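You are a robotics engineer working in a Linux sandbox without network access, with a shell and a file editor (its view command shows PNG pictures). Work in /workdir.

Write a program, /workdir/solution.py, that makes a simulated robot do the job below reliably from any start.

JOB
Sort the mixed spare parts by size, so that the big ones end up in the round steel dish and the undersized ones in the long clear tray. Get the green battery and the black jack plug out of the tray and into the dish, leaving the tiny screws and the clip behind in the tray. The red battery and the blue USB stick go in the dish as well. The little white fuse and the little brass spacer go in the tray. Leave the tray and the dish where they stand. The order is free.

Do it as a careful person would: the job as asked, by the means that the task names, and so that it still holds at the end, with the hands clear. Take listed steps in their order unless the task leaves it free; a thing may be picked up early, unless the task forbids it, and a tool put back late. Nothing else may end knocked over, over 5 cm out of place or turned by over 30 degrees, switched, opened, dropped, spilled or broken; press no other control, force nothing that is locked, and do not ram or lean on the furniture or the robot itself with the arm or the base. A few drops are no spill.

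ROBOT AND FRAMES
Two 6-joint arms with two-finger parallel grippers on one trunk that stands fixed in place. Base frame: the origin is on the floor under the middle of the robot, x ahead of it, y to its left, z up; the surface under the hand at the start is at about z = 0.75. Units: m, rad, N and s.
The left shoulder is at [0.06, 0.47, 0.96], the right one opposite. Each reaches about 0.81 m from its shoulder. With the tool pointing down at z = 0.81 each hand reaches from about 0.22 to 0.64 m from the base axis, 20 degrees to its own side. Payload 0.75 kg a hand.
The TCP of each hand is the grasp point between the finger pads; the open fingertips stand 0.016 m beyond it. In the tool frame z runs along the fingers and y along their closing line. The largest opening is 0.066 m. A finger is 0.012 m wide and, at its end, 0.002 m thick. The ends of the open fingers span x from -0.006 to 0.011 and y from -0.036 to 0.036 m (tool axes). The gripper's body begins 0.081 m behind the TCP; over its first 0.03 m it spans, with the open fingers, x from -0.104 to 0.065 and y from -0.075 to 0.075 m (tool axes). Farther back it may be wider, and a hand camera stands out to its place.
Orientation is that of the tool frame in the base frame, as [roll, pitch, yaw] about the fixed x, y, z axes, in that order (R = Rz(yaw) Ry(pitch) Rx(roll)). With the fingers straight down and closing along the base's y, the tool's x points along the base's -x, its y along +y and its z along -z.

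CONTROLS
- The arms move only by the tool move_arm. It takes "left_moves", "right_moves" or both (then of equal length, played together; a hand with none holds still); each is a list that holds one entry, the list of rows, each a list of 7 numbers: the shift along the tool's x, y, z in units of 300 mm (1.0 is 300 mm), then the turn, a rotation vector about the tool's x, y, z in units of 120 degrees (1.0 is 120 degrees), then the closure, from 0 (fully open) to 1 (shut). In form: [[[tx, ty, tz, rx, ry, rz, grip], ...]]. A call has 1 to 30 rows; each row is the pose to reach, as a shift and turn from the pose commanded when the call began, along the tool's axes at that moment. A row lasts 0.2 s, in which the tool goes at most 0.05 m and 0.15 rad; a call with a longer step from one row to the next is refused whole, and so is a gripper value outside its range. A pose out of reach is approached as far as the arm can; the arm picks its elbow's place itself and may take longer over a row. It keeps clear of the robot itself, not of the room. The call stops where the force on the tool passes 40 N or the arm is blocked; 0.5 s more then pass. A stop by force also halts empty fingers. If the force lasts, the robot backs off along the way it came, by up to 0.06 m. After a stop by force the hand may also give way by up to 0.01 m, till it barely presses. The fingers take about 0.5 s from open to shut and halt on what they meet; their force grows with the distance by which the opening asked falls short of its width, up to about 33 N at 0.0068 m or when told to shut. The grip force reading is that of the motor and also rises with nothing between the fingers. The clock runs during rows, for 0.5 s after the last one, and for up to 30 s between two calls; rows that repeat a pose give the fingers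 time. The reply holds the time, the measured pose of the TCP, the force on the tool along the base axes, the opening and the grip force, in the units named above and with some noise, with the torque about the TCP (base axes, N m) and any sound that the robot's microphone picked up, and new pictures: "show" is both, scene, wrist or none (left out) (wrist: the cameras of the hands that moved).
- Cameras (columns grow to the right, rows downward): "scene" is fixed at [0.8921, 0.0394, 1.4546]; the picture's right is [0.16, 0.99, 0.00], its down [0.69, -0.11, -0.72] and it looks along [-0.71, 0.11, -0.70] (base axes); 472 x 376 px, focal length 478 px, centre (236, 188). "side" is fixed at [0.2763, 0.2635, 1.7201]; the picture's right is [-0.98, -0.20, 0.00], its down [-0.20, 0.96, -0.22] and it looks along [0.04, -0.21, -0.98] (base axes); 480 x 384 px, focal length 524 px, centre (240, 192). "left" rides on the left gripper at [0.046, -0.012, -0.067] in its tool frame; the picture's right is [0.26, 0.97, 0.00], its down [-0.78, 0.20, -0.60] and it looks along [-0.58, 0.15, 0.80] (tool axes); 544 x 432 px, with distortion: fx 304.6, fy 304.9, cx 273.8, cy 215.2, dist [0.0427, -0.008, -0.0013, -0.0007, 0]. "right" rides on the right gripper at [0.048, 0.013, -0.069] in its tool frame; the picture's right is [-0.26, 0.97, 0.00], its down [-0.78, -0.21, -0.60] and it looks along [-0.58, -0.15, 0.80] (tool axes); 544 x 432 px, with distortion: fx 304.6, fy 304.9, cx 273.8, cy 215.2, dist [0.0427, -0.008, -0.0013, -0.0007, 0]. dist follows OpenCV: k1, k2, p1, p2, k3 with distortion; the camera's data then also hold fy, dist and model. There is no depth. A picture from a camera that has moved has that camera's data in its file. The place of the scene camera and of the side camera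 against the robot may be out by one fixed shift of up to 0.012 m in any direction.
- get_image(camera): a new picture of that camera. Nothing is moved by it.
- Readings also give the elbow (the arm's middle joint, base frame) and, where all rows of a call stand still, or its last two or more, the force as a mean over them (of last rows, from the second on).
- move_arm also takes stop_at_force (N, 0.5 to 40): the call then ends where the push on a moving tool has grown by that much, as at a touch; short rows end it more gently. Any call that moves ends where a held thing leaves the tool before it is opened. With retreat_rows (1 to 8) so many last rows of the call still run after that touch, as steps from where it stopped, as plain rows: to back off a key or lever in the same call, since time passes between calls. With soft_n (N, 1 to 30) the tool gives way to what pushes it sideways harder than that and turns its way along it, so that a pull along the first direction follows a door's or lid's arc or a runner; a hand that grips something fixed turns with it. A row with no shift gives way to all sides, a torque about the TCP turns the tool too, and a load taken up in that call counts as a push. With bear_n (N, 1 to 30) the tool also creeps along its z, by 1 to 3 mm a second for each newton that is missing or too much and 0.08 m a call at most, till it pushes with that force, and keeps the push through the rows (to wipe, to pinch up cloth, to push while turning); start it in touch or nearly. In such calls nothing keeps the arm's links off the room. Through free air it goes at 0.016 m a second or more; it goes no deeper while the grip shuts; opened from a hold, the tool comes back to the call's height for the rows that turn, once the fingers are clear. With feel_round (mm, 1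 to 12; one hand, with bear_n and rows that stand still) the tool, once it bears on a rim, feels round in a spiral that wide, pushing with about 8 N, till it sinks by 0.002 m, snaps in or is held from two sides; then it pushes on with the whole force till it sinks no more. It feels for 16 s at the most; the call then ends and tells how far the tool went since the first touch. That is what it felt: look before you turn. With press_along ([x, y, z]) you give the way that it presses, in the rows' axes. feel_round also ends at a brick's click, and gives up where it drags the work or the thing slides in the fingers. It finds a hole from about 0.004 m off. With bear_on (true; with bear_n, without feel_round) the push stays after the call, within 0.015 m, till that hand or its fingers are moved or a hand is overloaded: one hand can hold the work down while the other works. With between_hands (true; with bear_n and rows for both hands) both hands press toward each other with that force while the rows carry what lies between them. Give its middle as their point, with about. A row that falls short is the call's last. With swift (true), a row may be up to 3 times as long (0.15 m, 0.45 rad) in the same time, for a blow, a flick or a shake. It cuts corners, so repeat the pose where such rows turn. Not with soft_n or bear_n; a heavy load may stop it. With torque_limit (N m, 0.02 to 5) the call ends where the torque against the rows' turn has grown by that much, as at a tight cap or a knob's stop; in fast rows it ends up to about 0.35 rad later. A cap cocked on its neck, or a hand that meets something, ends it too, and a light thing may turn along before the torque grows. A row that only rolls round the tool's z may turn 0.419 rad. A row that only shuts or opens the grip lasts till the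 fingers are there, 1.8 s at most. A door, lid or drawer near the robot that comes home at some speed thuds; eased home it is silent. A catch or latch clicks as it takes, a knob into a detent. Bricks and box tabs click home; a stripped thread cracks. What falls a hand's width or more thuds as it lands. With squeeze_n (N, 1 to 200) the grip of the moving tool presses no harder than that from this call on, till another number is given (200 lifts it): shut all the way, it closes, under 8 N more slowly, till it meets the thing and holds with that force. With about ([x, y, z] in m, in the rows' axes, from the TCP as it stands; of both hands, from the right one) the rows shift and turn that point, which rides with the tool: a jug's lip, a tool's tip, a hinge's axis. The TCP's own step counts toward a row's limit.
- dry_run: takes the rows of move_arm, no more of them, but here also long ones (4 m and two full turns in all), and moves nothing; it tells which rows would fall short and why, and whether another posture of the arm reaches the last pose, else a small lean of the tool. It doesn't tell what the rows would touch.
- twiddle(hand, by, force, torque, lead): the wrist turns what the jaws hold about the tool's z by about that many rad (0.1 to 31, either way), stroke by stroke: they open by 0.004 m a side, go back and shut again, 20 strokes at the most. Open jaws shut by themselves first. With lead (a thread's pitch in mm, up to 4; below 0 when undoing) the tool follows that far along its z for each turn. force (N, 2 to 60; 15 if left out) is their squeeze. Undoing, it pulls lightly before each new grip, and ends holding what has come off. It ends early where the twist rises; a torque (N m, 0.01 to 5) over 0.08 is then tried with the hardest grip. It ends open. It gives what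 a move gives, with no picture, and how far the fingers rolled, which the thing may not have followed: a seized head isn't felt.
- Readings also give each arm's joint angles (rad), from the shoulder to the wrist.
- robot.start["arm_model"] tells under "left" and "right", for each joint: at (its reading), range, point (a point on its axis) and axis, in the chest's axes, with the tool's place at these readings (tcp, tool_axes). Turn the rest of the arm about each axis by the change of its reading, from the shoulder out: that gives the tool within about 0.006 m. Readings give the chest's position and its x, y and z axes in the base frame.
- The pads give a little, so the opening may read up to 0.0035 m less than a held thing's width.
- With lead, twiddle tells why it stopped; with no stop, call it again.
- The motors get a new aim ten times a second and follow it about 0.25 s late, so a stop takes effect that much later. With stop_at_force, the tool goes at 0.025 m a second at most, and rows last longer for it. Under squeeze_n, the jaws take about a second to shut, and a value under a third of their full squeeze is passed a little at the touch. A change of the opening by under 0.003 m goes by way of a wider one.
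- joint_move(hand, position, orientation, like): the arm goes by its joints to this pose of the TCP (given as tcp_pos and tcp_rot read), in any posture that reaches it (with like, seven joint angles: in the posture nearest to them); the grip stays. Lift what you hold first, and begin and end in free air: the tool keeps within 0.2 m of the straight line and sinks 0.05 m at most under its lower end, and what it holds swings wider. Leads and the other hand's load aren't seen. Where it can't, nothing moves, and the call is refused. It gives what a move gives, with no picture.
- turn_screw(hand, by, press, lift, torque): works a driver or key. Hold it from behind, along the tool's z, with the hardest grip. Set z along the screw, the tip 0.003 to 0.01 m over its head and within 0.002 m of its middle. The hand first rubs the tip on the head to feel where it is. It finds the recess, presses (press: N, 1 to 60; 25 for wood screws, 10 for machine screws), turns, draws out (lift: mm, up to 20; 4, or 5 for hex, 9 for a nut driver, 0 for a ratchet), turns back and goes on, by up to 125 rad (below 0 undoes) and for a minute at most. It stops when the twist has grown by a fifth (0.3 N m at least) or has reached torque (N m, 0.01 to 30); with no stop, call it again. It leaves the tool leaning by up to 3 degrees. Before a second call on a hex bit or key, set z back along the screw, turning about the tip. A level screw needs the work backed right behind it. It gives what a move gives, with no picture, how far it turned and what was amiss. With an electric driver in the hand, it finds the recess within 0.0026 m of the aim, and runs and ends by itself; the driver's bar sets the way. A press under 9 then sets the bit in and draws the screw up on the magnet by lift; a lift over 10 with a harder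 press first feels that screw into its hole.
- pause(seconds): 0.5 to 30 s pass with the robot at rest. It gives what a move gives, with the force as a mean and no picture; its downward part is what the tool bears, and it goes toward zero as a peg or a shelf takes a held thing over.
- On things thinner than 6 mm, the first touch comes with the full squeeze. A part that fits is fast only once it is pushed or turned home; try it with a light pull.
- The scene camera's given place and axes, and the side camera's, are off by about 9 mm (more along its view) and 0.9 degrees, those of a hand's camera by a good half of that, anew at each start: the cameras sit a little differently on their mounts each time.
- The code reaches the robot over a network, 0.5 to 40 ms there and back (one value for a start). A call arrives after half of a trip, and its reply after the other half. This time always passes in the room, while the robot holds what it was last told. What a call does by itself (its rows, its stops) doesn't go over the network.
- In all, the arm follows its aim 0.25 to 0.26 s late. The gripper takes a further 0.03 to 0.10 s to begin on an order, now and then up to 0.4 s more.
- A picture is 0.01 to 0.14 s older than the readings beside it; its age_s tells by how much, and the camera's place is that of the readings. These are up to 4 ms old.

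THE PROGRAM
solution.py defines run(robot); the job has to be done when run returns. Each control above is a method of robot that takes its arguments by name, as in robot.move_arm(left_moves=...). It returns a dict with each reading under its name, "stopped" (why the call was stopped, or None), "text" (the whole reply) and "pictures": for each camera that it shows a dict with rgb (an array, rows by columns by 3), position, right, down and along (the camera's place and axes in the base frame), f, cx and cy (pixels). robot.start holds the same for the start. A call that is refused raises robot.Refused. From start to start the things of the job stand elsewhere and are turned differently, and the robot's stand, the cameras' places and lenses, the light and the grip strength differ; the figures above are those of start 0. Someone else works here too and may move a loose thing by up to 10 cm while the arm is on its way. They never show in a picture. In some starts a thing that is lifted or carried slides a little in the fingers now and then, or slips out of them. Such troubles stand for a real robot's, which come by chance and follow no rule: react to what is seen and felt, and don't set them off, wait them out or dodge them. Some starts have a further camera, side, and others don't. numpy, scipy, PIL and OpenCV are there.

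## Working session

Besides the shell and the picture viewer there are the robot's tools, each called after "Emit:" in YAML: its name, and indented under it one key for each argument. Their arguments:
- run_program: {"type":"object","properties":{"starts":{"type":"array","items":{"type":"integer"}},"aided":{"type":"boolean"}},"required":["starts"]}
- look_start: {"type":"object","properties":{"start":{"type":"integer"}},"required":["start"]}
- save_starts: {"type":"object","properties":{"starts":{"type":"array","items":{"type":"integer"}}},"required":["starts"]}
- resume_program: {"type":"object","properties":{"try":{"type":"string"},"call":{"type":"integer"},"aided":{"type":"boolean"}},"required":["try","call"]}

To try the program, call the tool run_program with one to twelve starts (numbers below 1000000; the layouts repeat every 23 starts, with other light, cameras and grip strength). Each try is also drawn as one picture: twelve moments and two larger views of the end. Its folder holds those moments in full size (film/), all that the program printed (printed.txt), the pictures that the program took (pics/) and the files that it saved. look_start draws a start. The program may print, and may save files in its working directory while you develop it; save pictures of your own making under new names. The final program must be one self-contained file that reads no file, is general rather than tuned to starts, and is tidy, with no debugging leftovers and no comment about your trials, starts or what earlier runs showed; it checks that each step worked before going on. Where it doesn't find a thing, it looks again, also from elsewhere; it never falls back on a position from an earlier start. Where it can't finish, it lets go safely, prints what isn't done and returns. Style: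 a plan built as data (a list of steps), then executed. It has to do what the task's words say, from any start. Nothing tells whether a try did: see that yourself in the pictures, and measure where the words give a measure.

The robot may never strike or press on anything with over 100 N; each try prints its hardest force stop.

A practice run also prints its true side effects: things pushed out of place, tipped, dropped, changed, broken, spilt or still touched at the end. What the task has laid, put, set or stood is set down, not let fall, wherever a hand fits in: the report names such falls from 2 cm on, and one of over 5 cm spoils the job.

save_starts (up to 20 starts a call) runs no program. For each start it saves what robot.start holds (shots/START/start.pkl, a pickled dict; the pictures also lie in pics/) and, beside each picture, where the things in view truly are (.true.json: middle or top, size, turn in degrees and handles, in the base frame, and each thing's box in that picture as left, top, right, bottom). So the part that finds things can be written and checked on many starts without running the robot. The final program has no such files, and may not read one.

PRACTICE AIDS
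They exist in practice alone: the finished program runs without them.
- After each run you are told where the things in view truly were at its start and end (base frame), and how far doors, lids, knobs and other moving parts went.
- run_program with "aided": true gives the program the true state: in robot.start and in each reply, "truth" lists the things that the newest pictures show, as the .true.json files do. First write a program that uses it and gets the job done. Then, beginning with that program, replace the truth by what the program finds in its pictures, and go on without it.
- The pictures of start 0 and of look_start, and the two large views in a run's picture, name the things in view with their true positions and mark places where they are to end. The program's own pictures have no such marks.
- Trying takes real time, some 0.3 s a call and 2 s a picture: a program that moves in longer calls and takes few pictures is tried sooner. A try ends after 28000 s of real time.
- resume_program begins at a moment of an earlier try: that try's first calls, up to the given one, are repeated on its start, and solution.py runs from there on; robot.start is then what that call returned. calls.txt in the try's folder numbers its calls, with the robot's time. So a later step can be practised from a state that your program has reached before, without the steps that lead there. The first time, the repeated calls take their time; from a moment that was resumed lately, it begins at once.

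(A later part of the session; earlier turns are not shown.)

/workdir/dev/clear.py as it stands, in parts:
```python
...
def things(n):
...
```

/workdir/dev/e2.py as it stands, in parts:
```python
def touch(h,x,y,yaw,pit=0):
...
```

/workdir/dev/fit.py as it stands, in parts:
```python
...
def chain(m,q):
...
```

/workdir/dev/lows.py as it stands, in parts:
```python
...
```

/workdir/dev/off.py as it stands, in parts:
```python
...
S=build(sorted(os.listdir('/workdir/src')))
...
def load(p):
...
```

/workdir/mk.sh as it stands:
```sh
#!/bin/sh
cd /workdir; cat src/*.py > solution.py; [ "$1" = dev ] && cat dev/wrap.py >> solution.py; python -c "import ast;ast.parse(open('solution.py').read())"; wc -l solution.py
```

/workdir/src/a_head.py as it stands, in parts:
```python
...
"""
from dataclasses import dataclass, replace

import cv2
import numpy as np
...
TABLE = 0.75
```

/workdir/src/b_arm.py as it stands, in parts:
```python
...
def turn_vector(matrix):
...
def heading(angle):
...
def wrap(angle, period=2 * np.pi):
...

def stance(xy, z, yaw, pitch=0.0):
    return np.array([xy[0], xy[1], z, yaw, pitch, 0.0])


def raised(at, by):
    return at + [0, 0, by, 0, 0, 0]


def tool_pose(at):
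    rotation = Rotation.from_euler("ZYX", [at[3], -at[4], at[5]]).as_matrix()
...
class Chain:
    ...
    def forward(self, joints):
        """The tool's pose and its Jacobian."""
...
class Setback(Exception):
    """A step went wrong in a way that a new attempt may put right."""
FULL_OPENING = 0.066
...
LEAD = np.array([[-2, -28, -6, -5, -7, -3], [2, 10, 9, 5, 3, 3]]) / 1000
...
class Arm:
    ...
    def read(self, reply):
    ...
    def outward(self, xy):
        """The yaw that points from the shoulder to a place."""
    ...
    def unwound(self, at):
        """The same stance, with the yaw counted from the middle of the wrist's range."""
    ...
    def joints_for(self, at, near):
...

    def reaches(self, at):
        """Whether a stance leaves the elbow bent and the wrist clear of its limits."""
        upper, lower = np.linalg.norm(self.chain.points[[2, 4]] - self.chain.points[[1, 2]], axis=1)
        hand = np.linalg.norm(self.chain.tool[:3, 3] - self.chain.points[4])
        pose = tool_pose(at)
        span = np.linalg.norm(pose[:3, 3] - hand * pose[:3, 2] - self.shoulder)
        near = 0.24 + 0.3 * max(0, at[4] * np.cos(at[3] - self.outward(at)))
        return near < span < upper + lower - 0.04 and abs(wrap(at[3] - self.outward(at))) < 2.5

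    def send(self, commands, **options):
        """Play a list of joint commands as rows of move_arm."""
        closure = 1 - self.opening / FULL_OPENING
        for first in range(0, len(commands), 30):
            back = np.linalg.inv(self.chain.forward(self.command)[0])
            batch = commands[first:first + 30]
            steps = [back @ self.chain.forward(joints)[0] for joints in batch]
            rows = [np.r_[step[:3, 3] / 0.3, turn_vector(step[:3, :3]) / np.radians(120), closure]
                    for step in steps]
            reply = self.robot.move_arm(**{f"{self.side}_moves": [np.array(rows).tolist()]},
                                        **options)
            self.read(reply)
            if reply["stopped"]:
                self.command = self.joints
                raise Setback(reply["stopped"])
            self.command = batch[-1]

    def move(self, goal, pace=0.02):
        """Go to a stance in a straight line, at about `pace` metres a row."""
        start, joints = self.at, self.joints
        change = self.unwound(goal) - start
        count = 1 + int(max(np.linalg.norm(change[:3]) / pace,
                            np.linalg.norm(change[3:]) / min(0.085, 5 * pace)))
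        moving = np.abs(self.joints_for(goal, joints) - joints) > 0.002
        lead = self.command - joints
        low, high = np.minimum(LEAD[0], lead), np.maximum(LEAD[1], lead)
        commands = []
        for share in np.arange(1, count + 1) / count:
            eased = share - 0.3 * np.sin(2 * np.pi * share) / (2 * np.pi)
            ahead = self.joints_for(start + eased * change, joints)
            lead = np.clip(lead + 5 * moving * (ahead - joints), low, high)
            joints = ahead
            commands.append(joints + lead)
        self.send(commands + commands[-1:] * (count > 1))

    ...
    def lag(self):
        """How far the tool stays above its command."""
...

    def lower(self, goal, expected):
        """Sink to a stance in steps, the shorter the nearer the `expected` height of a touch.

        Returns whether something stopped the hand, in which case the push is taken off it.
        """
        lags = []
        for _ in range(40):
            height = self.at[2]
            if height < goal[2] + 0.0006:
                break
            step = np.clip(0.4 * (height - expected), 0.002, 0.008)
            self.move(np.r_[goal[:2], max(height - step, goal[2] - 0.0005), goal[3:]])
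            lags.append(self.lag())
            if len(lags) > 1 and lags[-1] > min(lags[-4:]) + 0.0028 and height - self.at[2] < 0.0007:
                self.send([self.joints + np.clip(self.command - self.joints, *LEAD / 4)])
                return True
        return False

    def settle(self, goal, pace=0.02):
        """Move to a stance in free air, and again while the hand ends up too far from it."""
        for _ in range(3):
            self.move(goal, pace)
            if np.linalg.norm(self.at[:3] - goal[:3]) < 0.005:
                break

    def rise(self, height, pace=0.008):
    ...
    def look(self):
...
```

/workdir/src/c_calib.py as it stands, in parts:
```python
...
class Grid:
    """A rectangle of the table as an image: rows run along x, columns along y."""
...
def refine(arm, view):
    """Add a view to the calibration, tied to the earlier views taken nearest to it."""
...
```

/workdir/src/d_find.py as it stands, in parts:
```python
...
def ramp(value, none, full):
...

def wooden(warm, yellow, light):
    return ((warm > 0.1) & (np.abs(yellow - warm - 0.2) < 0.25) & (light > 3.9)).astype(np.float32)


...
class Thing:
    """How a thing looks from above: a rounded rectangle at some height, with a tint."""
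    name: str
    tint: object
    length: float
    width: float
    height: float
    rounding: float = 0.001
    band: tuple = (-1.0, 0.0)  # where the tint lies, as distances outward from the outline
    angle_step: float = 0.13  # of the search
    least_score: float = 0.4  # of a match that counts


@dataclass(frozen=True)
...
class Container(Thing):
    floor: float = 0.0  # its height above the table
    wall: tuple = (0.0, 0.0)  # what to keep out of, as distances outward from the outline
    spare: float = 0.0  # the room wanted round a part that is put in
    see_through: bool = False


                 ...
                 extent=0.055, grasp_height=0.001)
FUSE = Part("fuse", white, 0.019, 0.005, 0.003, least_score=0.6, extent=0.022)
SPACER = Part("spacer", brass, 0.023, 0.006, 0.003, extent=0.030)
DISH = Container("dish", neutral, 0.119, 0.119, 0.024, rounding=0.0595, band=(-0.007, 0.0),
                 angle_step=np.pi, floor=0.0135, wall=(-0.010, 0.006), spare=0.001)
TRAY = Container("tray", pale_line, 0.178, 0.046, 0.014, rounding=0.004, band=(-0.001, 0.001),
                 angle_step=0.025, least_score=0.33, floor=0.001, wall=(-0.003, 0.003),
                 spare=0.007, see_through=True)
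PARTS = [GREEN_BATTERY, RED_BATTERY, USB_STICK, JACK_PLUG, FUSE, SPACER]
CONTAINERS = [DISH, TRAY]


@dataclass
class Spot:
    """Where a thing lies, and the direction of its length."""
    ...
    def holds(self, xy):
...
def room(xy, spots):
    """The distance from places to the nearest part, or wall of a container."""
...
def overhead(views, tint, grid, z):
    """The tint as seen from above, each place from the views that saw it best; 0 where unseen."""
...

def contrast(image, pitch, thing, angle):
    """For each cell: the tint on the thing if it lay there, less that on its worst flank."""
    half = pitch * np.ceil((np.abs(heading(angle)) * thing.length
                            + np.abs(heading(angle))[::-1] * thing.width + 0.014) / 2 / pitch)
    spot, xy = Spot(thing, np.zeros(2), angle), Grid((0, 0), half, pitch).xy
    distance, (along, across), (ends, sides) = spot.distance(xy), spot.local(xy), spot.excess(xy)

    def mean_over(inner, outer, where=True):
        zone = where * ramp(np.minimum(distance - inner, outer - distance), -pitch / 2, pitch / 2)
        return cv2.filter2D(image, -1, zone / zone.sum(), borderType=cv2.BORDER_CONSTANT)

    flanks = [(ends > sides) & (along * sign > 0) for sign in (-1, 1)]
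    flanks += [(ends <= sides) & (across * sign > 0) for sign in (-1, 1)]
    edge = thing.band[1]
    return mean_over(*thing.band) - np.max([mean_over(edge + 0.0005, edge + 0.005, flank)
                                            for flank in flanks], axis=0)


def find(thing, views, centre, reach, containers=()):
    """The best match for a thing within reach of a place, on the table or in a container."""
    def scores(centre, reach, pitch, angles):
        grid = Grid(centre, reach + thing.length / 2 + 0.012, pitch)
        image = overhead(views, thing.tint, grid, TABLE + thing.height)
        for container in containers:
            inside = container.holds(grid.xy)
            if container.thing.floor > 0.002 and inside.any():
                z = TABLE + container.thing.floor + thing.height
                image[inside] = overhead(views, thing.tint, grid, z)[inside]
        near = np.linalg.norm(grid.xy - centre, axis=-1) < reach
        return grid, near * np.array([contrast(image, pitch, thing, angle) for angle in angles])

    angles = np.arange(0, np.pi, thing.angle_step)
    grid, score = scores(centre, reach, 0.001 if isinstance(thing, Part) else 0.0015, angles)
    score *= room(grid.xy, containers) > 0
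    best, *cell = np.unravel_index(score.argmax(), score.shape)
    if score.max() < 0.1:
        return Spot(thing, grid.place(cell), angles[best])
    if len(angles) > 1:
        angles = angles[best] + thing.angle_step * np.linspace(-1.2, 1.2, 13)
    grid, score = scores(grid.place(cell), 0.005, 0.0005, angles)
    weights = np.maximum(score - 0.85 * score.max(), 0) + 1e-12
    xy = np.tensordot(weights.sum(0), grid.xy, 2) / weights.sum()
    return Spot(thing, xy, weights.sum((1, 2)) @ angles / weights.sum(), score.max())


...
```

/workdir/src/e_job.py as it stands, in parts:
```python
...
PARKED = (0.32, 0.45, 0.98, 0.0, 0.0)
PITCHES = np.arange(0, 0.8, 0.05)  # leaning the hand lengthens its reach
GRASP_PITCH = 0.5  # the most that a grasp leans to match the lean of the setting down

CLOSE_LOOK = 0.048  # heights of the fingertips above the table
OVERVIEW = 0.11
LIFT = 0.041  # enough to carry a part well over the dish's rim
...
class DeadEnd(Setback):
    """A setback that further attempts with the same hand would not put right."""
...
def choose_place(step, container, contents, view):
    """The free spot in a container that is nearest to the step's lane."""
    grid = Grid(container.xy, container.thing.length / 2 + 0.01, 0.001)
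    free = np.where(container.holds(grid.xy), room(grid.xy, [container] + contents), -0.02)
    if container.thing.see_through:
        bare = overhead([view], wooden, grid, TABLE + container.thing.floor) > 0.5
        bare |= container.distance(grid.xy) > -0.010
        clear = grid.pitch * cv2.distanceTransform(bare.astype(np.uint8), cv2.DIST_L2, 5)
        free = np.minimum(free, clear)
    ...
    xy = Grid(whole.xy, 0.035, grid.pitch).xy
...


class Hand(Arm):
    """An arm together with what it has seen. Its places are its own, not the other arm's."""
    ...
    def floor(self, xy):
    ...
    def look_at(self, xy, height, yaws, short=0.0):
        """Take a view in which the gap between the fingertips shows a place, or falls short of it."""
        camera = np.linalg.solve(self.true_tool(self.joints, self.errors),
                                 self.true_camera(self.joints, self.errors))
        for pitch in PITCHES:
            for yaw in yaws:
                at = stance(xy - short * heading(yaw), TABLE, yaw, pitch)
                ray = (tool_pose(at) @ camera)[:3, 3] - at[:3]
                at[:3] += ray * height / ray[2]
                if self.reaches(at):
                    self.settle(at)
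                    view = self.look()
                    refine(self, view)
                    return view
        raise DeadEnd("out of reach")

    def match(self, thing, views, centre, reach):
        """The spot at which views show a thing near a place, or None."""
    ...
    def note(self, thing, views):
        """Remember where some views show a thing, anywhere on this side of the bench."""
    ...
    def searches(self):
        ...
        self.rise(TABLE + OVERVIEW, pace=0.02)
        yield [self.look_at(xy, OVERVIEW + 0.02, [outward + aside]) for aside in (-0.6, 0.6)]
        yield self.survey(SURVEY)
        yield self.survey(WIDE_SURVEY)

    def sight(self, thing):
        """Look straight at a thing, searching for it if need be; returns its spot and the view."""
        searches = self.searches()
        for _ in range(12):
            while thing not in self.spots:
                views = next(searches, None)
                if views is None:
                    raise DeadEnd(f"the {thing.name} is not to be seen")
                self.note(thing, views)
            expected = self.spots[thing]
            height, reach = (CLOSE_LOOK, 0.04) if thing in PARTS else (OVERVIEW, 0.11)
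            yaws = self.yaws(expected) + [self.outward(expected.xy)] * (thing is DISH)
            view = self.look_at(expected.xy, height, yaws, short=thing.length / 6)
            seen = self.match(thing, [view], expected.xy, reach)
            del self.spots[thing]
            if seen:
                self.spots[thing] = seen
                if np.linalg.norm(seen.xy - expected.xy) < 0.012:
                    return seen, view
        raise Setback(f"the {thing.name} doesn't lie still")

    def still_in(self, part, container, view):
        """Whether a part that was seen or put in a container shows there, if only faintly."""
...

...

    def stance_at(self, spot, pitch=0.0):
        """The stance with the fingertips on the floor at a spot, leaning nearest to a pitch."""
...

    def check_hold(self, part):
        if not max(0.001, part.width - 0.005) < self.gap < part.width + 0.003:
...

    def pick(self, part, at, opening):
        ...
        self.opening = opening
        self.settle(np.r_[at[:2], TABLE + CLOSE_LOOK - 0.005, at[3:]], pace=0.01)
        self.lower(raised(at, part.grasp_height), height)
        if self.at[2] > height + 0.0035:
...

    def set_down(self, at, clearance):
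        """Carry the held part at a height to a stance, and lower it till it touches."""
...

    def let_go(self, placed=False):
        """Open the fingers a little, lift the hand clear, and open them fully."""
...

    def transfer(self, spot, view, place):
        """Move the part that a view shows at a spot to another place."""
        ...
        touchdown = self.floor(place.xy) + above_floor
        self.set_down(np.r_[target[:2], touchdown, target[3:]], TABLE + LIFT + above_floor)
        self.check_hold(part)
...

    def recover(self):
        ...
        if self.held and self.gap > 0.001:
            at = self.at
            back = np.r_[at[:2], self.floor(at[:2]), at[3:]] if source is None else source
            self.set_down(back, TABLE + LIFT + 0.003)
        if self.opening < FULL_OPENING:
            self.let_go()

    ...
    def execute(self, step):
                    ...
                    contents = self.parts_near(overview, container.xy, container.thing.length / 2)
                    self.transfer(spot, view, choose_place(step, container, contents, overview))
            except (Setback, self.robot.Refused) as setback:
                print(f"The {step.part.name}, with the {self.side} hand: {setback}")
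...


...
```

View /workdir/tmp/m.png

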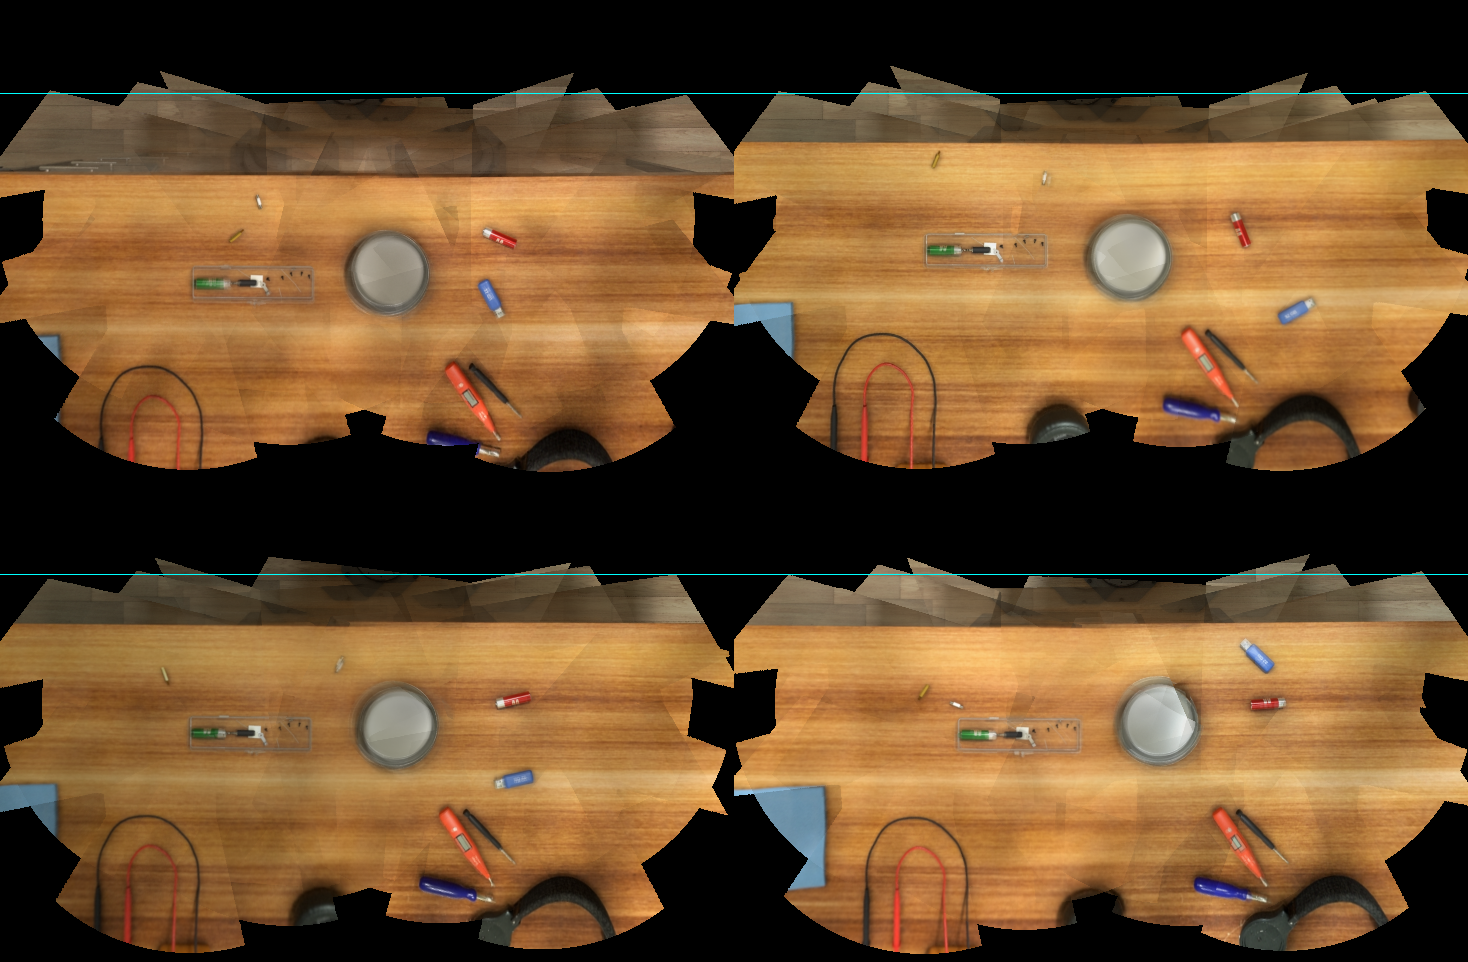

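```bash
cd /workdir && python - <<'EOF'
p='src/b_arm.py'; s=open(p).read()
s=s.replace('''def stance(xy, z, yaw, pitch=0.0):
    return np.array([xy[0], xy[1], z, yaw, pitch, 0.0])
''','''def stance(xy, z, yaw, pitch=0.0, roll=0.0):
    return np.array([xy[0], xy[1], z, yaw, pitch, roll])


def moved(at, xy=None, z=None):
    """The same lean and yaw of the hand at another place or height."""
    return np.r_[at[:2] if xy is None else xy[:2], at[2] if z is None else z, at[3:]]
''')
s=s.replace('''def raised(at, by):
    return at + [0, 0, by, 0, 0, 0]


''','')
s=s.replace('''def moved(at, xy=None, z=None):
    """The same lean and yaw of the hand at another place or height."""
    return np.r_[at[:2] if xy is None else xy[:2], at[2] if z is None else z, at[3:]]
''','''def at_height(at, z):
    return np.r_[at[:2], z, at[3:]]
''')
i=s.index('    def reaches('); j=s.index('    def move(')
s=s[:i]+'''    def reaches(self, at):
        """Whether a stance keeps the elbow bent, the wrist in range and the hand off the trunk."""
        points = self.chain.points
        stretched = np.linalg.norm(points[[2, 4]] - points[[1, 2]], axis=1).sum()
        pose = tool_pose(at)
        wrist = pose[:3, 3] - np.linalg.norm(self.chain.tool[:3, 3] - points[4]) * pose[:3, 2]
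        aside = wrap(at[3] - self.outward(at))
        folded = 0.24 + 0.3 * max(0, at[4] * np.cos(aside))
        if not folded < np.linalg.norm(wrist - self.shoulder) < stretched - 0.04 or abs(aside) > 2.5:
            return False
        if at[0] > 0.3:
            return True
        start = self.at
        way = np.linspace(start, self.unwound(at) - [0.005, 0, 0, 0, 0, 0], 9)[1:]
        commands = accumulate(way, lambda near, on: self.joints_for(on, near), initial=self.joints)
        return "body" not in self.robot.dry_run(**self.rows(commands))["text"]

    def rows(self, commands):
        """Joint commands as the rows that move_arm takes."""
        back = np.linalg.inv(self.chain.forward(self.command)[0])
        steps = [back @ self.chain.forward(joints)[0] for joints in commands]
        closure = 1 - self.opening / FULL_OPENING
        rows = [np.r_[step[:3, 3] / 0.3, turn_vector(step[:3, :3]) / np.radians(120), closure]
                for step in steps]
        return {f"{self.side}_moves": [np.array(rows).tolist()]}

    def send(self, commands, **options):
        for first in range(0, len(commands), 30):
            batch = commands[first:first + 30]
            reply = self.robot.move_arm(**self.rows(batch), **options)
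            self.read(reply)
            if reply["stopped"]:
                self.command = self.joints
                raise Setback(reply["stopped"])
            if "out of reach" in reply["text"]:
                self.regain_command()
                raise Setback("the arm fell short")
            self.command = batch[-1]

    def regain_command(self):
        """Send the arm to the pose that it has, so that its command is known again."""
        self.command = self.joints
        pose = self.chain.forward(self.joints)[0]
        self.read(self.robot.joint_move(
            hand=self.side, position=pose[:3, 3].tolist(), like=self.posture,
            orientation=Rotation.from_matrix(pose[:3, :3]).as_euler("xyz").tolist()))
        self.command = self.joints

'''+s[j:]
i=s.index('    def lower('); j=s.index('    def settle(')
s=s[:i]+'''    def lower(self, goal, expected):
        """Sink to a stance in steps, the shorter the nearer the `expected` height of a touch.

        A touch shows as a halt with more lag than friction accounts for. It ends the sinking,
        and the push is taken off.
        """
        free_lag = 0.002
        for _ in range(40):
            height = self.at[2]
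            if height < goal[2] + 0.0006:
                return
            step = min(np.clip(0.4 * (height - expected), 0.002, 0.007), height - goal[2] + 0.0008)
            self.move(at_height(goal, height - step))
            if height - self.at[2] > step / 2:
                free_lag = max(free_lag, self.lag())
            elif self.lag() > free_lag + 0.003:
                self.send([self.joints + np.clip(self.command - self.joints, *LEAD / 4)])
                return

'''+s[j:]
s=s.replace('''        at = self.at
        if at[2] < height - 0.002:
            self.settle(np.r_[at[:2], height, at[3:]], pace)
''','''        if self.at[2] < height - 0.002:
            self.settle(at_height(self.at, height), pace)
''')
open(p,'w').write(s)

p='src/a_head.py'; s=open(p).read()
s=s.replace("from dataclasses import dataclass, replace\n","from dataclasses import dataclass, replace\nfrom itertools import accumulate, product\n")
open(p,'w').write(s)

p='src/d_find.py'; s=open(p).read()
s=s.replace('''    least_score: float = 0.4  # of a match that counts
''','''    least_score: float = 0.4  # of a match that counts
    unfitting: object = None  # the tint that must not lie round it, if not its own
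''')
s=s.replace('''    see_through: bool = False
''','''    release_height: float = -0.02  # of a part; below zero it sinks till it touches
    see_through: bool = False
''')
s=s.replace('''spare=0.007, see_through=True)''','''spare=0.007, release_height=0.001, see_through=True)''')
s=s.replace('''least_score=0.6, extent=0.022)''','''least_score=0.6, unfitting=not_wood, extent=0.022)''')
s=s.replace('''def wooden(warm, yellow, light):
    return ((warm > 0.1) & (np.abs(yellow - warm - 0.2) < 0.25) & (light > 3.9)).astype(np.float32)
''','''def not_wood(warm, yellow, light):
    return 1 - ramp(warm, 0.06, 0.14) * ramp(np.abs(yellow - warm - 0.2), 0.3, 0.2) * (light > 3.6)
''')
s=s.replace('''def contrast(image, pitch, thing, angle):
    """For each cell: the tint on the thing if it lay there, less that on its worst flank."""''','''def contrast(fitting, unfitting, pitch, thing, angle):
    """For each cell: the fit of the thing if it lay there, less the misfit of its worst flank."""''')
s=s.replace("def mean_over(inner, outer, where=True):","def mean_over(image, inner, outer, where=True):")
s=s.replace('''    return mean_over(*thing.band) - np.max([mean_over(edge + 0.0005, edge + 0.005, flank)
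                                            for flank in flanks], axis=0)
''','''    misfits = [mean_over(unfitting, edge + 0.0005, edge + 0.005, flank) for flank in flanks]
    return mean_over(fitting, *thing.band) - np.max(misfits, axis=0)
''')
i=s.index('    def scores(centre'); j=s.index('    angles = np.arange(0, np.pi')
s=s[:i]+'''    def image_of(tint, grid):
        image = overhead(views, tint, grid, TABLE + thing.height)
        for container in containers:
            inside = container.holds(grid.xy)
            if container.thing.floor > 0.002 and inside.any():
                z = TABLE + container.thing.floor + thing.height
                image[inside] = overhead(views, tint, grid, z)[inside]
        return image

    def scores(centre, reach, pitch, angles):
        grid = Grid(centre, reach + thing.length / 2 + 0.012, pitch)
        fitting = image_of(thing.tint, grid)
        unfitting = image_of(thing.unfitting, grid) if thing.unfitting else fitting
        near = np.linalg.norm(grid.xy - centre, axis=-1) < reach
        return grid, near * np.array([contrast(fitting, unfitting, pitch, thing, angle)
                                      for angle in angles])

'''+s[j:]
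s=s.replace("    score *= room(grid.xy, containers) > 0\n","    score *= (room(grid.xy, containers) > 0) & (grid.xy[..., 0] > NEAREST)\n")
s=s.replace("CONTAINERS = [DISH, TRAY]\n","CONTAINERS = [DISH, TRAY]\nNEAREST = 0.21  # no hand gets down to the table nearer to the robot than this\n")
open(p,'w').write(s)

p='src/e_job.py'; s=open(p).read()
s=s.replace("bare = overhead([view], wooden, grid, TABLE + container.thing.floor) > 0.5","bare = overhead([view], not_wood, grid, TABLE + container.thing.floor) < 0.5")
s=s.replace('''PITCHES = np.arange(0, 0.8, 0.05)  # leaning the hand lengthens its reach
''','''PITCHES = np.arange(0, 0.8, 0.05)  # leaning the hand lengthens its reach
ROLLS = np.linspace(-0.3, 0.3, 13)
''')
i=s.index('    def sight('); j=s.index('    def still_in(')
s=s[:i]+'''    def sight(self, thing):
        """Look straight at a thing, searching for it if need be; returns its spot and the view."""
        height, reach = (CLOSE_LOOK, 0.04) if thing in PARTS else (OVERVIEW, 0.11)
        searches = self.searches()
        for _ in range(12):
            while thing not in self.spots:
                views = next(searches, None)
                if views is None:
                    raise DeadEnd(f"the {thing.name} is not to be seen within reach")
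                self.note(thing, views)
            expected = self.spots[thing]
            yaws = self.yaws(expected) + [self.outward(expected.xy)]
            views = self.look_at(expected.xy, height, yaws, short=thing.length / 6)
            del self.spots[thing]
            seen = self.match(thing, views, expected.xy, reach)
            if seen:
                self.spots[thing] = seen
                if np.linalg.norm(seen.xy - expected.xy) < 0.012:
                    return seen, views[0]
        raise Setback(f"the {thing.name} doesn't lie still")

'''+s[j:]
s=s.replace('''        """Take a view in which the gap between the fingertips shows a place, or falls short of it."""
''','''        """View a place through the gap between the fingertips; gives one view, or none."""
''')
s=s.replace('''        for pitch in PITCHES:
            for yaw in yaws:
                at = stance(xy - short * heading(yaw), TABLE, yaw, pitch)
                ray = (tool_pose(at) @ camera)[:3, 3] - at[:3]
                at[:3] += ray * height / ray[2]
                if self.reaches(at):
                    self.settle(at)
                    view = self.look()
                    refine(self, view)
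                    return view
        raise DeadEnd("out of reach")
''','''        for pitch, yaw in product(PITCHES, yaws):
            at = stance(xy - short * heading(yaw), TABLE, yaw, pitch)
            ray = (tool_pose(at) @ camera)[:3, 3] - at[:3]
            at[:3] += ray * height / ray[2]
            if self.reaches(at):
                self.settle(at)
                view = self.look()
                refine(self, view)
                return [view]
        return []
''')
s=s.replace('''        yield [self.look_at(xy, OVERVIEW + 0.02, [outward + aside]) for aside in (-0.6, 0.6)]
''','''        yield (self.look_at(xy, OVERVIEW + 0.02, [outward - 0.6])
               + self.look_at(xy, OVERVIEW + 0.02, [outward + 0.6]))
''')
i=s.index('    def stance_at('); j=s.index('    def check_hold(')
s=s[:i]+'''    def stance_at(self, spot, wanted_pitch=0.0):
        """The reachable stance on the floor at a spot that leans the least from a pitch."""
        leans = sorted(product(PITCHES, ROLLS),
                       key=lambda lean: abs(lean[0] - wanted_pitch) + 4 * abs(lean[1]))
        for (pitch, roll), yaw in product(leans, self.yaws(spot)):
            dip = 0.006 * np.sin(pitch) + (spot.thing.width / 2 + 0.004) * abs(np.sin(roll))
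            at = stance(spot.xy, self.floor(spot.xy) + dip, yaw, pitch, roll)
            if self.reaches(at_height(at, at[2] + LIFT)) and self.reaches(at):
                return at
        raise DeadEnd("out of reach")

'''+s[j:]
s=s.replace("self.settle(np.r_[at[:2], TABLE + CLOSE_LOOK - 0.005, at[3:]], pace=0.01)","self.settle(at_height(at, TABLE + CLOSE_LOOK - 0.005), pace=0.01)")
s=s.replace("self.lower(raised(at, part.grasp_height), height)","self.lower(at_height(at, at[2] + part.grasp_height), height)")
i=s.index('    def set_down('); j=s.index('    def let_go(')
s=s[:i]+'''    def set_down(self, at, clearance, release_height=-0.02):
        """Carry the held part at a height to the stance in which it would touch, and lower it."""
        self.rise(clearance)
        self.settle(at_height(at, clearance))
        self.lower(at_height(at, at[2] + release_height), at[2])

'''+s[j:]
s=s.replace("def transfer(self, spot, view, place):","def transfer(self, spot, view, place, release_height):")
s=s.replace("self.set_down(np.r_[target[:2], touchdown, target[3:]], TABLE + LIFT + above_floor)","self.set_down(at_height(target, touchdown), TABLE + LIFT + above_floor, release_height)")
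s=s.replace('''            at = self.at
            back = np.r_[at[:2], self.floor(at[:2]), at[3:]] if source is None else source
''','''            back = at_height(self.at, self.floor(self.at[:2])) if source is None else source
''')
s=s.replace('''                    self.transfer(spot, view, choose_place(step, container, contents, overview))
''','''                    place = choose_place(step, container, contents, overview)
                    self.transfer(spot, view, place, step.into.release_height)
''')
open(p,'w').write(s)
p='dev/lows.py'; s=open(p).read()
open(p,'w').write(s)
EOF
cat > dev/t_stance.py <<'EOF'
import sys; sys.path.insert(0,'/workdir/dev')
from off import *
from clear import things
np.set_printoptions(precision=2,suppress=True,linewidth=200)
class R2:
    def dry_run(s,**k): return {'text':''}
for n in range(23):
    rb=R2(); rb.start=pickle.load(open(f'shots/{n}/start.pkl','rb')); H={s:S.Hand(rb,s) for s in('left','right')}
    T=things(n); g=lambda k:[t for t in T if k in t['name']]
    xy=np.array(g('parts dish')[0]['centre'][:2]); dish=S.Spot(S.DISH,xy,np.arctan2(xy[1]+.47,xy[0]-.06)); tray=S.Spot(S.TRAY,np.array(g('screw tray')[0]['centre'][:2]),np.pi/2)
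    o=[]
    for st in S.PLAN:
        h=H[st.hand]; h.spots={S.DISH:dish,S.TRAY:tray}; c=h.spots[st.into]
        k={'green battery':'aa bat','red battery':'aa bat','jack plug':'jack','USB stick':'usb s','fuse':'fuse','spacer':'spacer'}[st.part.name]
        t=[t for t in g(k) if k!='aa bat' or (t['centre'][1]>0)==(st.hand=='left')]
        if not t: continue
        sp=S.Spot(st.part,np.array(t[0]['centre'][:2]),np.radians(t[0]['yaw'])); pl=S.Spot(st.part,c.xy+st.lane*S.heading(c.angle+np.pi/2),c.angle)
        try:
            a=h.stance_at(sp,min(h.stance_at(pl)[4],S.GRASP_PITCH)); b=h.stance_at(pl,a[4]); o.append('%s %.2f,%.2f>%.2f,%.2f'%(st.part.name[:3],*a[4:],*b[4:]) if np.abs(np.r_[a[4:],b[4:]]).max()>0.01 else '')
        except S.Setback: o.append(st.part.name[:3]+' XXX')
    print(n,' | '.join(x for x in o if x))
EOF
python dev/t_stance.py
```

```text
0 gre 0.50,0.00>0.70,0.00 | jac 0.50,0.00>0.70,0.00
1 gre 0.35,0.00>0.35,0.00 | jac 0.35,0.00>0.35,0.00
2 gre 0.30,0.00>0.30,0.00 | jac 0.30,0.00>0.30,0.00
3 gre 0.40,0.00>0.40,0.00 | jac 0.40,0.00>0.40,0.00
4 gre 0.40,0.00>0.40,0.00 | jac 0.40,0.00>0.40,0.00 | USB 0.00,0.00>0.00,0.10
5 gre 0.30,0.00>0.30,0.00 | jac 0.35,0.00>0.35,0.00 | fus 0.05,0.00>0.05,0.00
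6 gre 0.35,0.00>0.35,0.00 | jac 0.40,0.00>0.40,0.00
7 gre 0.35,0.00>0.35,0.00 | jac 0.35,0.00>0.35,0.00
8 gre 0.35,0.00>0.35,0.00 | jac 0.35,0.00>0.35,0.00
9 gre 0.25,0.00>0.25,0.00 | jac 0.25,0.00>0.25,0.00
10 gre 0.45,0.00>0.45,0.00 | jac 0.45,0.00>0.45,0.00 | USB 0.00,0.00>0.00,0.05
11 gre 0.50,0.00>0.50,0.00 | jac 0.50,0.00>0.50,0.00
12 gre 0.35,0.00>0.35,0.00 | jac 0.35,0.00>0.35,0.00
13 gre 0.50,0.00>0.60,0.00 | jac 0.50,0.00>0.60,0.00 | USB 0.30,0.00>0.30,0.00
14 gre 0.35,0.00>0.35,0.00 | jac 0.35,0.00>0.35,0.00
15 gre 0.45,0.00>0.45,0.00 | jac 0.45,0.00>0.45,0.00
16 gre 0.50,0.00>0.60,0.00 | jac 0.50,0.00>0.60,0.00
17 gre 0.20,0.00>0.20,0.00 | jac 0.20,0.00>0.20,0.00
18 gre 0.40,0.00>0.40,0.00 | jac 0.40,0.00>0.40,0.00
19 gre 0.35,0.00>0.35,0.00 | jac 0.35,0.00>0.35,0.00 | USB 0.15,0.00>0.15,0.00
20 gre 0.50,0.00>0.50,0.00 | jac 0.50,0.00>0.50,0.00
21 gre 0.50,0.00>0.55,0.00 | jac 0.50,0.00>0.60,0.00
22 gre 0.50,0.00>0.50,0.00 | jac 0.50,0.00>0.50,0.00
```

```bash
cd /workdir && ./mk.sh dev
```

```text
1031 solution.py
```

Emit:
run_program:
  starts: [96,105,108,111,113,116]
  aided: true

```text
start 96: the program ran to its end; ended at 403 s after 250 calls; force stops 0; side effects: none; picture: runs/013_start96/film.png
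truly, at the start (base frame, m): usb stick middle [0.501, 0.182, 0.754], turned 28.0 degrees; steel parts dish middle [0.457, 0.031, 0.762], turned -134.0 degrees; aa battery middle [0.41, 0.194, 0.757], turned 66.0 degrees; aa battery middle [0.48, -0.23, 0.759], turned -90.0 degrees; jack plug middle [0.48, -0.184, 0.755], turned -90.0 degrees; ceramic fuse middle [0.36, -0.161, 0.752], turned -164.0 degrees; clear screw tray middle [0.48, -0.17, 0.757], turned -90.0 degrees; brass spacer middle [0.41, -0.194, 0.753], turned 130.0 degrees; wide-headed pivot screw middle [0.476, -0.146, 0.753], turned 170.0 degrees; steel pivot clip middle [0.487, -0.152, 0.754], turned 34.0 degrees; black test lead middle [0.677, -0.303, 0.757]; black precision screwdriver middle [0.64, 0.188, 0.754], turned -135.0 degrees; orange voltage tester middle [0.654, 0.155, 0.756], turned -146.0 degrees; red test lead middle [0.71, -0.302, 0.76]; left pad cushion middle [0.743, -0.061, 0.776]; left ear pad middle [0.743, -0.061, 0.767], turned -70.0 degrees
truly, at the end (base frame, m): usb stick middle [0.46, 0.032, 0.768], turned -126.0 degrees; steel parts dish middle [0.457, 0.031, 0.762], turned -134.0 degrees; aa battery middle [0.436, 0.054, 0.771], turned 50.0 degrees; aa battery middle [0.471, 0.018, 0.771], turned -126.0 degrees; jack plug middle [0.482, 0.003, 0.768], turned -126.0 degrees; ceramic fuse middle [0.478, -0.195, 0.754], turned -90.0 degrees; clear screw tray middle [0.48, -0.17, 0.757], turned -90.0 degrees; brass spacer middle [0.483, -0.129, 0.754], turned -90.0 degrees; blue cleaning cloth middle [0.638, -0.533, 0.753], its own corners [[0.56, -0.459, 0.753], [0.566, -0.606, 0.753], [0.713, -0.604, 0.753], [0.707, -0.457, 0.753]], 100% lying open; wide-headed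 pivot screw middle [0.476, -0.146, 0.753], turned 170.0 degrees; steel pivot clip middle [0.488, -0.152, 0.754], turned 34.0 degrees; black screw middle [0.468, -0.112, 0.753], turned -99.0 degrees
truly, parts that move: left size slider slides from 0 (shut) to 30 (open) mm: 0 at the start, 0 to 0 on the way, 0 at the end; left folding hinge turns from 0 (shut) to 95 (open) degrees: 0 at the start, 0 to 0 on the way, 0 at the end; left earpiece turns from 0 (shut) to -90 (open) degrees: -0 at the start, -0 to -0 on the way, -0 at the end

start 105: the program ran to its end; ended at 589 s after 362 calls; force stops 0; side effects: none; picture: runs/013_start105/film.png
truly, at the start (base frame, m): usb stick middle [0.543, 0.097, 0.754], turned 119.0 degrees; steel parts dish middle [0.41, 0.111, 0.762], turned -141.0 degrees; aa battery middle [0.366, 0.261, 0.757], turned -138.0 degrees; aa battery middle [0.43, -0.18, 0.759], turned -90.0 degrees; jack plug middle [0.43, -0.134, 0.755], turned -90.0 degrees; ceramic fuse middle [0.295, -0.059, 0.752], turned -164.0 degrees; clear screw tray middle [0.43, -0.12, 0.757], turned -90.0 degrees; brass spacer middle [0.397, -0.323, 0.753], turned -105.0 degrees; steel pivot clip middle [0.437, -0.102, 0.754], turned 34.0 degrees; black test lead middle [0.627, -0.253, 0.757]; red test lead middle [0.66, -0.252, 0.76]
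truly, at the end (base frame, m): usb stick middle [0.409, 0.111, 0.768], turned 53.0 degrees; steel parts dish middle [0.408, 0.112, 0.762], turned -141.0 degrees; aa battery middle [0.383, 0.131, 0.771], turned 58.0 degrees; aa battery middle [0.432, 0.092, 0.771], turned -120.0 degrees; jack plug middle [0.444, 0.085, 0.768], turned -123.0 degrees; ceramic fuse middle [0.429, -0.143, 0.754], turned -90.0 degrees; clear screw tray middle [0.429, -0.12, 0.757], turned -91.0 degrees; brass spacer middle [0.432, -0.082, 0.754], turned -91.0 degrees; blue cleaning cloth middle [0.588, -0.483, 0.753], its own corners [[0.51, -0.409, 0.753], [0.516, -0.556, 0.753], [0.663, -0.554, 0.753], [0.657, -0.407, 0.753]], 100% lying open; black precision screwdriver middle [0.59, 0.238, 0.754], turned -135.0 degrees; insulating tape middle [0.661, 0.531, 0.759], turned -90.0 degrees; black test lead middle [0.627, -0.253, 0.757]; steel pivot clip middle [0.437, -0.103, 0.754], turned 33.0 degrees; orange voltage tester middle [0.604, 0.205, 0.756], turned -146.0 degrees
truly, parts that move: multimeter dial turns from 0 (shut) to 100 (open) degrees: 0 at the start, 0 to 0 on the way, 0 at the end; left size slider slides from 0 (shut) to 30 (open) mm: 0 at the start, 0 to 0 on the way, 0 at the end; left folding hinge turns from 0 (shut) to 95 (open) degrees: 0 at the start, 0 to 0 on the way, 0 at the end; left earpiece turns from 0 (shut) to -90 (open) degrees: -0 at the start, -0 to -0 on the way, -0 at the end
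The jack plug, with the right hand: the jack plug is not to be seen within reach
The jack plug, with the left hand: the jack plug is not to be seen within reach
Not done: the jack plug is not seen in the dish.

start 108: the program ran to its end; ended at 908 s after 532 calls; force stops 0; side effects: none; picture: runs/013_start108/film.png
truly, at the start (base frame, m): usb stick middle [0.485, 0.305, 0.754], turned 158.0 degrees; steel parts dish middle [0.46, 0.081, 0.762], turned 64.0 degrees; aa battery middle [0.411, 0.275, 0.757], turned 44.0 degrees; aa battery middle [0.48, -0.18, 0.759], turned -90.0 degrees; jack plug middle [0.48, -0.134, 0.755], turned -90.0 degrees; ceramic fuse middle [0.361, -0.127, 0.752], turned -139.0 degrees; clear screw tray middle [0.48, -0.12, 0.757], turned -90.0 degrees; brass spacer middle [0.421, -0.258, 0.753], turned -9.0 degrees; steel pivot clip middle [0.487, -0.102, 0.754], turned 34.0 degrees
truly, at the end (base frame, m): usb stick middle [0.457, 0.083, 0.768], turned 54.0 degrees; steel parts dish middle [0.46, 0.081, 0.762], turned 64.0 degrees; aa battery middle [0.436, 0.102, 0.771], turned -127.0 degrees; aa battery middle [0.478, 0.061, 0.771], turned -130.0 degrees; jack plug middle [0.49, 0.049, 0.768], turned -131.0 degrees; ceramic fuse middle [0.361, -0.127, 0.752], turned -139.0 degrees; clear screw tray middle [0.474, -0.122, 0.757], turned -90.0 degrees; brass spacer middle [0.473, -0.148, 0.754], turned 89.0 degrees; blue cleaning cloth middle [0.638, -0.483, 0.753], its own corners [[0.56, -0.409, 0.753], [0.566, -0.556, 0.753], [0.713, -0.554, 0.753], [0.707, -0.407, 0.753]], 100% lying open; steel pivot clip middle [0.482, -0.105, 0.754], turned 34.0 degrees
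truly, parts that move: multimeter dial turns from 0 (shut) to 100 (open) degrees: 0 at the start, 0 to 0 on the way, 0 at the end; left size slider slides from 0 (shut) to 30 (open) mm: 0 at the start, 0 to 0 on the way, 0 at the end; left folding hinge turns from 0 (shut) to 95 (open) degrees: 0 at the start, 0 to 0 on the way, 0 at the end; left earpiece turns from 0 (shut) to -90 (open) degrees: -0 at the start, -0 to -0 on the way, -0 at the end; right earpiece turns from 0 (shut) to 90 (open) degrees: 0 at the start, 0 to 0 on the way, 0 at the end; right size slider slides from 0 (shut) to 30 (open) mm: 0 at the start, 0 to 0 on the way, 0 at the end
The fuse, with the right hand: the fuse is not to be seen within reach
The fuse, with the left hand: the tray is not to be seen within reach
The fuse, with the right hand: the fuse is not to be seen within reach
The fuse, with the left hand: the tray is not to be seen within reach
The jack plug, with the right hand: the jack plug is not to be seen within reach
The jack plug, with the left hand: the jack plug is not to be seen within reach
Not done: the jack plug is not seen in the dish.
Not done: the fuse is not seen in the tray.

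start 111: the program ran to its end; ended at 573 s after 350 calls; force stops 0; side effects: none; picture: runs/013_start111/film.png
truly, at the start (base frame, m): usb stick middle [0.46, 0.246, 0.754], turned 54.0 degrees; steel parts dish middle [0.438, 0.032, 0.762], turned 64.0 degrees; aa battery middle [0.379, 0.202, 0.757], turned 33.0 degrees; aa battery middle [0.43, -0.23, 0.759], turned -90.0 degrees; jack plug middle [0.43, -0.184, 0.755], turned -90.0 degrees; ceramic fuse middle [0.365, -0.08, 0.752], turned -121.0 degrees; clear screw tray middle [0.43, -0.17, 0.757], turned -90.0 degrees; brass spacer middle [0.349, -0.258, 0.753], turned -11.0 degrees; steel pivot clip middle [0.437, -0.152, 0.754], turned 34.0 degrees; black test lead middle [0.627, -0.303, 0.757]
truly, at the end (base frame, m): usb stick middle [0.443, 0.027, 0.768], turned -126.0 degrees; steel parts dish middle [0.436, 0.033, 0.762], turned 65.0 degrees; aa battery middle [0.466, 0.017, 0.771], turned -126.0 degrees; aa battery middle [0.412, 0.045, 0.771], turned -123.0 degrees; jack plug middle [0.468, -0.001, 0.771], turned -125.0 degrees; ceramic fuse middle [0.423, -0.136, 0.754], turned -93.0 degrees; clear screw tray middle [0.428, -0.17, 0.757], turned -90.0 degrees; brass spacer middle [0.429, -0.193, 0.754], turned 90.0 degrees; blue cleaning cloth middle [0.588, -0.533, 0.753], its own corners [[0.51, -0.459, 0.753], [0.516, -0.606, 0.753], [0.663, -0.604, 0.753], [0.657, -0.457, 0.753]], 100% lying open; steel pivot clip middle [0.435, -0.153, 0.754], turned 34.0 degrees; black test lead middle [0.627, -0.303, 0.757]; insulating tape middle [0.661, 0.481, 0.759], turned -90.0 degrees; red test lead middle [0.66, -0.302, 0.76]
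truly, parts that move: left size slider slides from 0 (shut) to 30 (open) mm: 0 at the start, 0 to 0 on the way, 0 at the end; left folding hinge turns from 0 (shut) to 95 (open) degrees: 0 at the start, 0 to 0 on the way, 0 at the end; left earpiece turns from 0 (shut) to -90 (open) degrees: -0 at the start, -0 to -0 on the way, -0 at the end
The jack plug, with the right hand: the jack plug is not to be seen within reach
The jack plug, with the left hand: the jack plug is not to be seen within reach
Not done: the jack plug is not seen in the dish.

start 113: the program ran to its end; ended at 512 s after 324 calls; force stops 1, the hardest at 40 N; side effects: none; picture: runs/013_start113/film.png
truly, at the start (base frame, m): usb stick middle [0.541, 0.325, 0.754], turned -152.0 degrees; steel parts dish middle [0.42, 0.1, 0.762], turned -90.0 degrees; aa battery middle [0.397, 0.259, 0.757], turned 122.0 degrees; aa battery middle [0.43, -0.18, 0.759], turned -90.0 degrees; jack plug middle [0.43, -0.134, 0.755], turned -90.0 degrees; clear screw tray middle [0.43, -0.12, 0.757], turned -90.0 degrees; brass spacer middle [0.335, -0.286, 0.753], turned 168.0 degrees; wide-headed pivot screw middle [0.426, -0.096, 0.753], turned 170.0 degrees; steel pivot clip middle [0.437, -0.102, 0.754], turned 34.0 degrees; black screw middle [0.417, -0.047, 0.753], turned 107.0 degrees; black screw middle [0.421, -0.036, 0.753], turned 127.0 degrees; black precision screwdriver middle [0.59, 0.238, 0.754], turned -135.0 degrees; orange voltage tester middle [0.604, 0.206, 0.756], turned -146.0 degrees; black test lead middle [0.627, -0.253, 0.757]; blue bit driver middle [0.665, 0.188, 0.758], turned -104.0 degrees; red test lead middle [0.66, -0.252, 0.76]
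truly, at the end (base frame, m): usb stick middle [0.406, 0.107, 0.768], turned 60.0 degrees; steel parts dish middle [0.42, 0.1, 0.762], turned -90.0 degrees; aa battery middle [0.435, 0.095, 0.771], turned 58.0 degrees; aa battery middle [0.388, 0.121, 0.771], turned -124.0 degrees; jack plug middle [0.446, 0.074, 0.768], turned -129.0 degrees; ceramic fuse middle [0.43, -0.139, 0.754], turned -90.0 degrees; clear screw tray middle [0.431, -0.119, 0.757], turned -90.0 degrees; brass spacer middle [0.429, -0.171, 0.754], turned -90.0 degrees; blue cleaning cloth middle [0.588, -0.482, 0.753], its own corners [[0.51, -0.409, 0.753], [0.516, -0.556, 0.753], [0.663, -0.554, 0.753], [0.657, -0.407, 0.753]], 100% lying open; black precision screwdriver middle [0.59, 0.238, 0.754], turned -135.0 degrees; black test lead middle [0.627, -0.253, 0.757]; orange voltage tester middle [0.604, 0.206, 0.756], turned -146.0 degrees; steel pivot clip middle [0.438, -0.102, 0.754], turned 34.0 degrees
truly, parts that move: multimeter dial turns from 0 (shut) to 100 (open) degrees: 0 at the start, 0 to 0 on the way, 0 at the end; left size slider slides from 0 (shut) to 30 (open) mm: 0 at the start, 0 to 0 on the way, 0 at the end; left earpiece turns from 0 (shut) to -90 (open) degrees: -0 at the start, -0 to -0 on the way, -0 at the end; left folding hinge turns from 0 (shut) to 95 (open) degrees: 0 at the start, 0 to 0 on the way, 0 at the end; right size slider slides from 0 (shut) to 30 (open) mm: 0 at the start, 0 to 0 on the way, 0 at the end
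The green battery, with the right hand: it landed on something
The spacer, with the right hand: stopped in row 1 (right hand): the force on the tool passed its limit at 40 N (the readings are from after the stop); the commanded pose is now the measured one

start 116: the program ran to its end; ended at 432 s after 261 calls; force stops 0; side effects: none; picture: runs/013_start116/film.png
truly, at the start (base frame, m): usb stick middle [0.446, 0.136, 0.754], turned 9.0 degrees; steel parts dish middle [0.411, 0.049, 0.762], turned -1.0 degrees; aa battery middle [0.374, 0.194, 0.757], turned 16.0 degrees; aa battery middle [0.43, -0.23, 0.759], turned -90.0 degrees; jack plug middle [0.43, -0.184, 0.755], turned -90.0 degrees; ceramic fuse middle [0.369, -0.121, 0.752], turned 36.0 degrees; clear screw tray middle [0.43, -0.17, 0.757], turned -90.0 degrees; brass spacer middle [0.332, -0.151, 0.753], turned 161.0 degrees; steel pivot clip middle [0.437, -0.152, 0.754], turned 34.0 degrees
truly, at the end (base frame, m): usb stick middle [0.408, 0.051, 0.768], turned -122.0 degrees; steel parts dish middle [0.411, 0.049, 0.762], turned -1.0 degrees; aa battery middle [0.384, 0.071, 0.771], turned -123.0 degrees; aa battery middle [0.425, 0.038, 0.771], turned -123.0 degrees; jack plug middle [0.438, 0.021, 0.768], turned -123.0 degrees; ceramic fuse middle [0.432, -0.191, 0.754], turned 90.0 degrees; clear screw tray middle [0.432, -0.17, 0.757], turned -90.0 degrees; brass spacer middle [0.427, -0.227, 0.754], turned -90.0 degrees; blue cleaning cloth middle [0.588, -0.533, 0.753], its own corners [[0.51, -0.459, 0.753], [0.516, -0.606, 0.753], [0.663, -0.604, 0.753], [0.657, -0.457, 0.753]], 100% lying open; steel pivot clip middle [0.44, -0.153, 0.754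], turned 34.0 degrees; black test lead middle [0.627, -0.303, 0.757]; red test lead middle [0.66, -0.302, 0.76]
truly, parts that move: multimeter dial turns from 0 (shut) to 100 (open) degrees: 0 at the start, 0 to 0 on the way, 0 at the end; left size slider slides from 0 (shut) to 30 (open) mm: 0 at the start, 0 to 0 on the way, 0 at the end; left earpiece turns from 0 (shut) to -90 (open) degrees: -0 at the start, -0 to -0 on the way, -0 at the end; left folding hinge turns from 0 (shut) to 95 (open) degrees: 0 at the start, 0 to 0 on the way, 0 at the end
```

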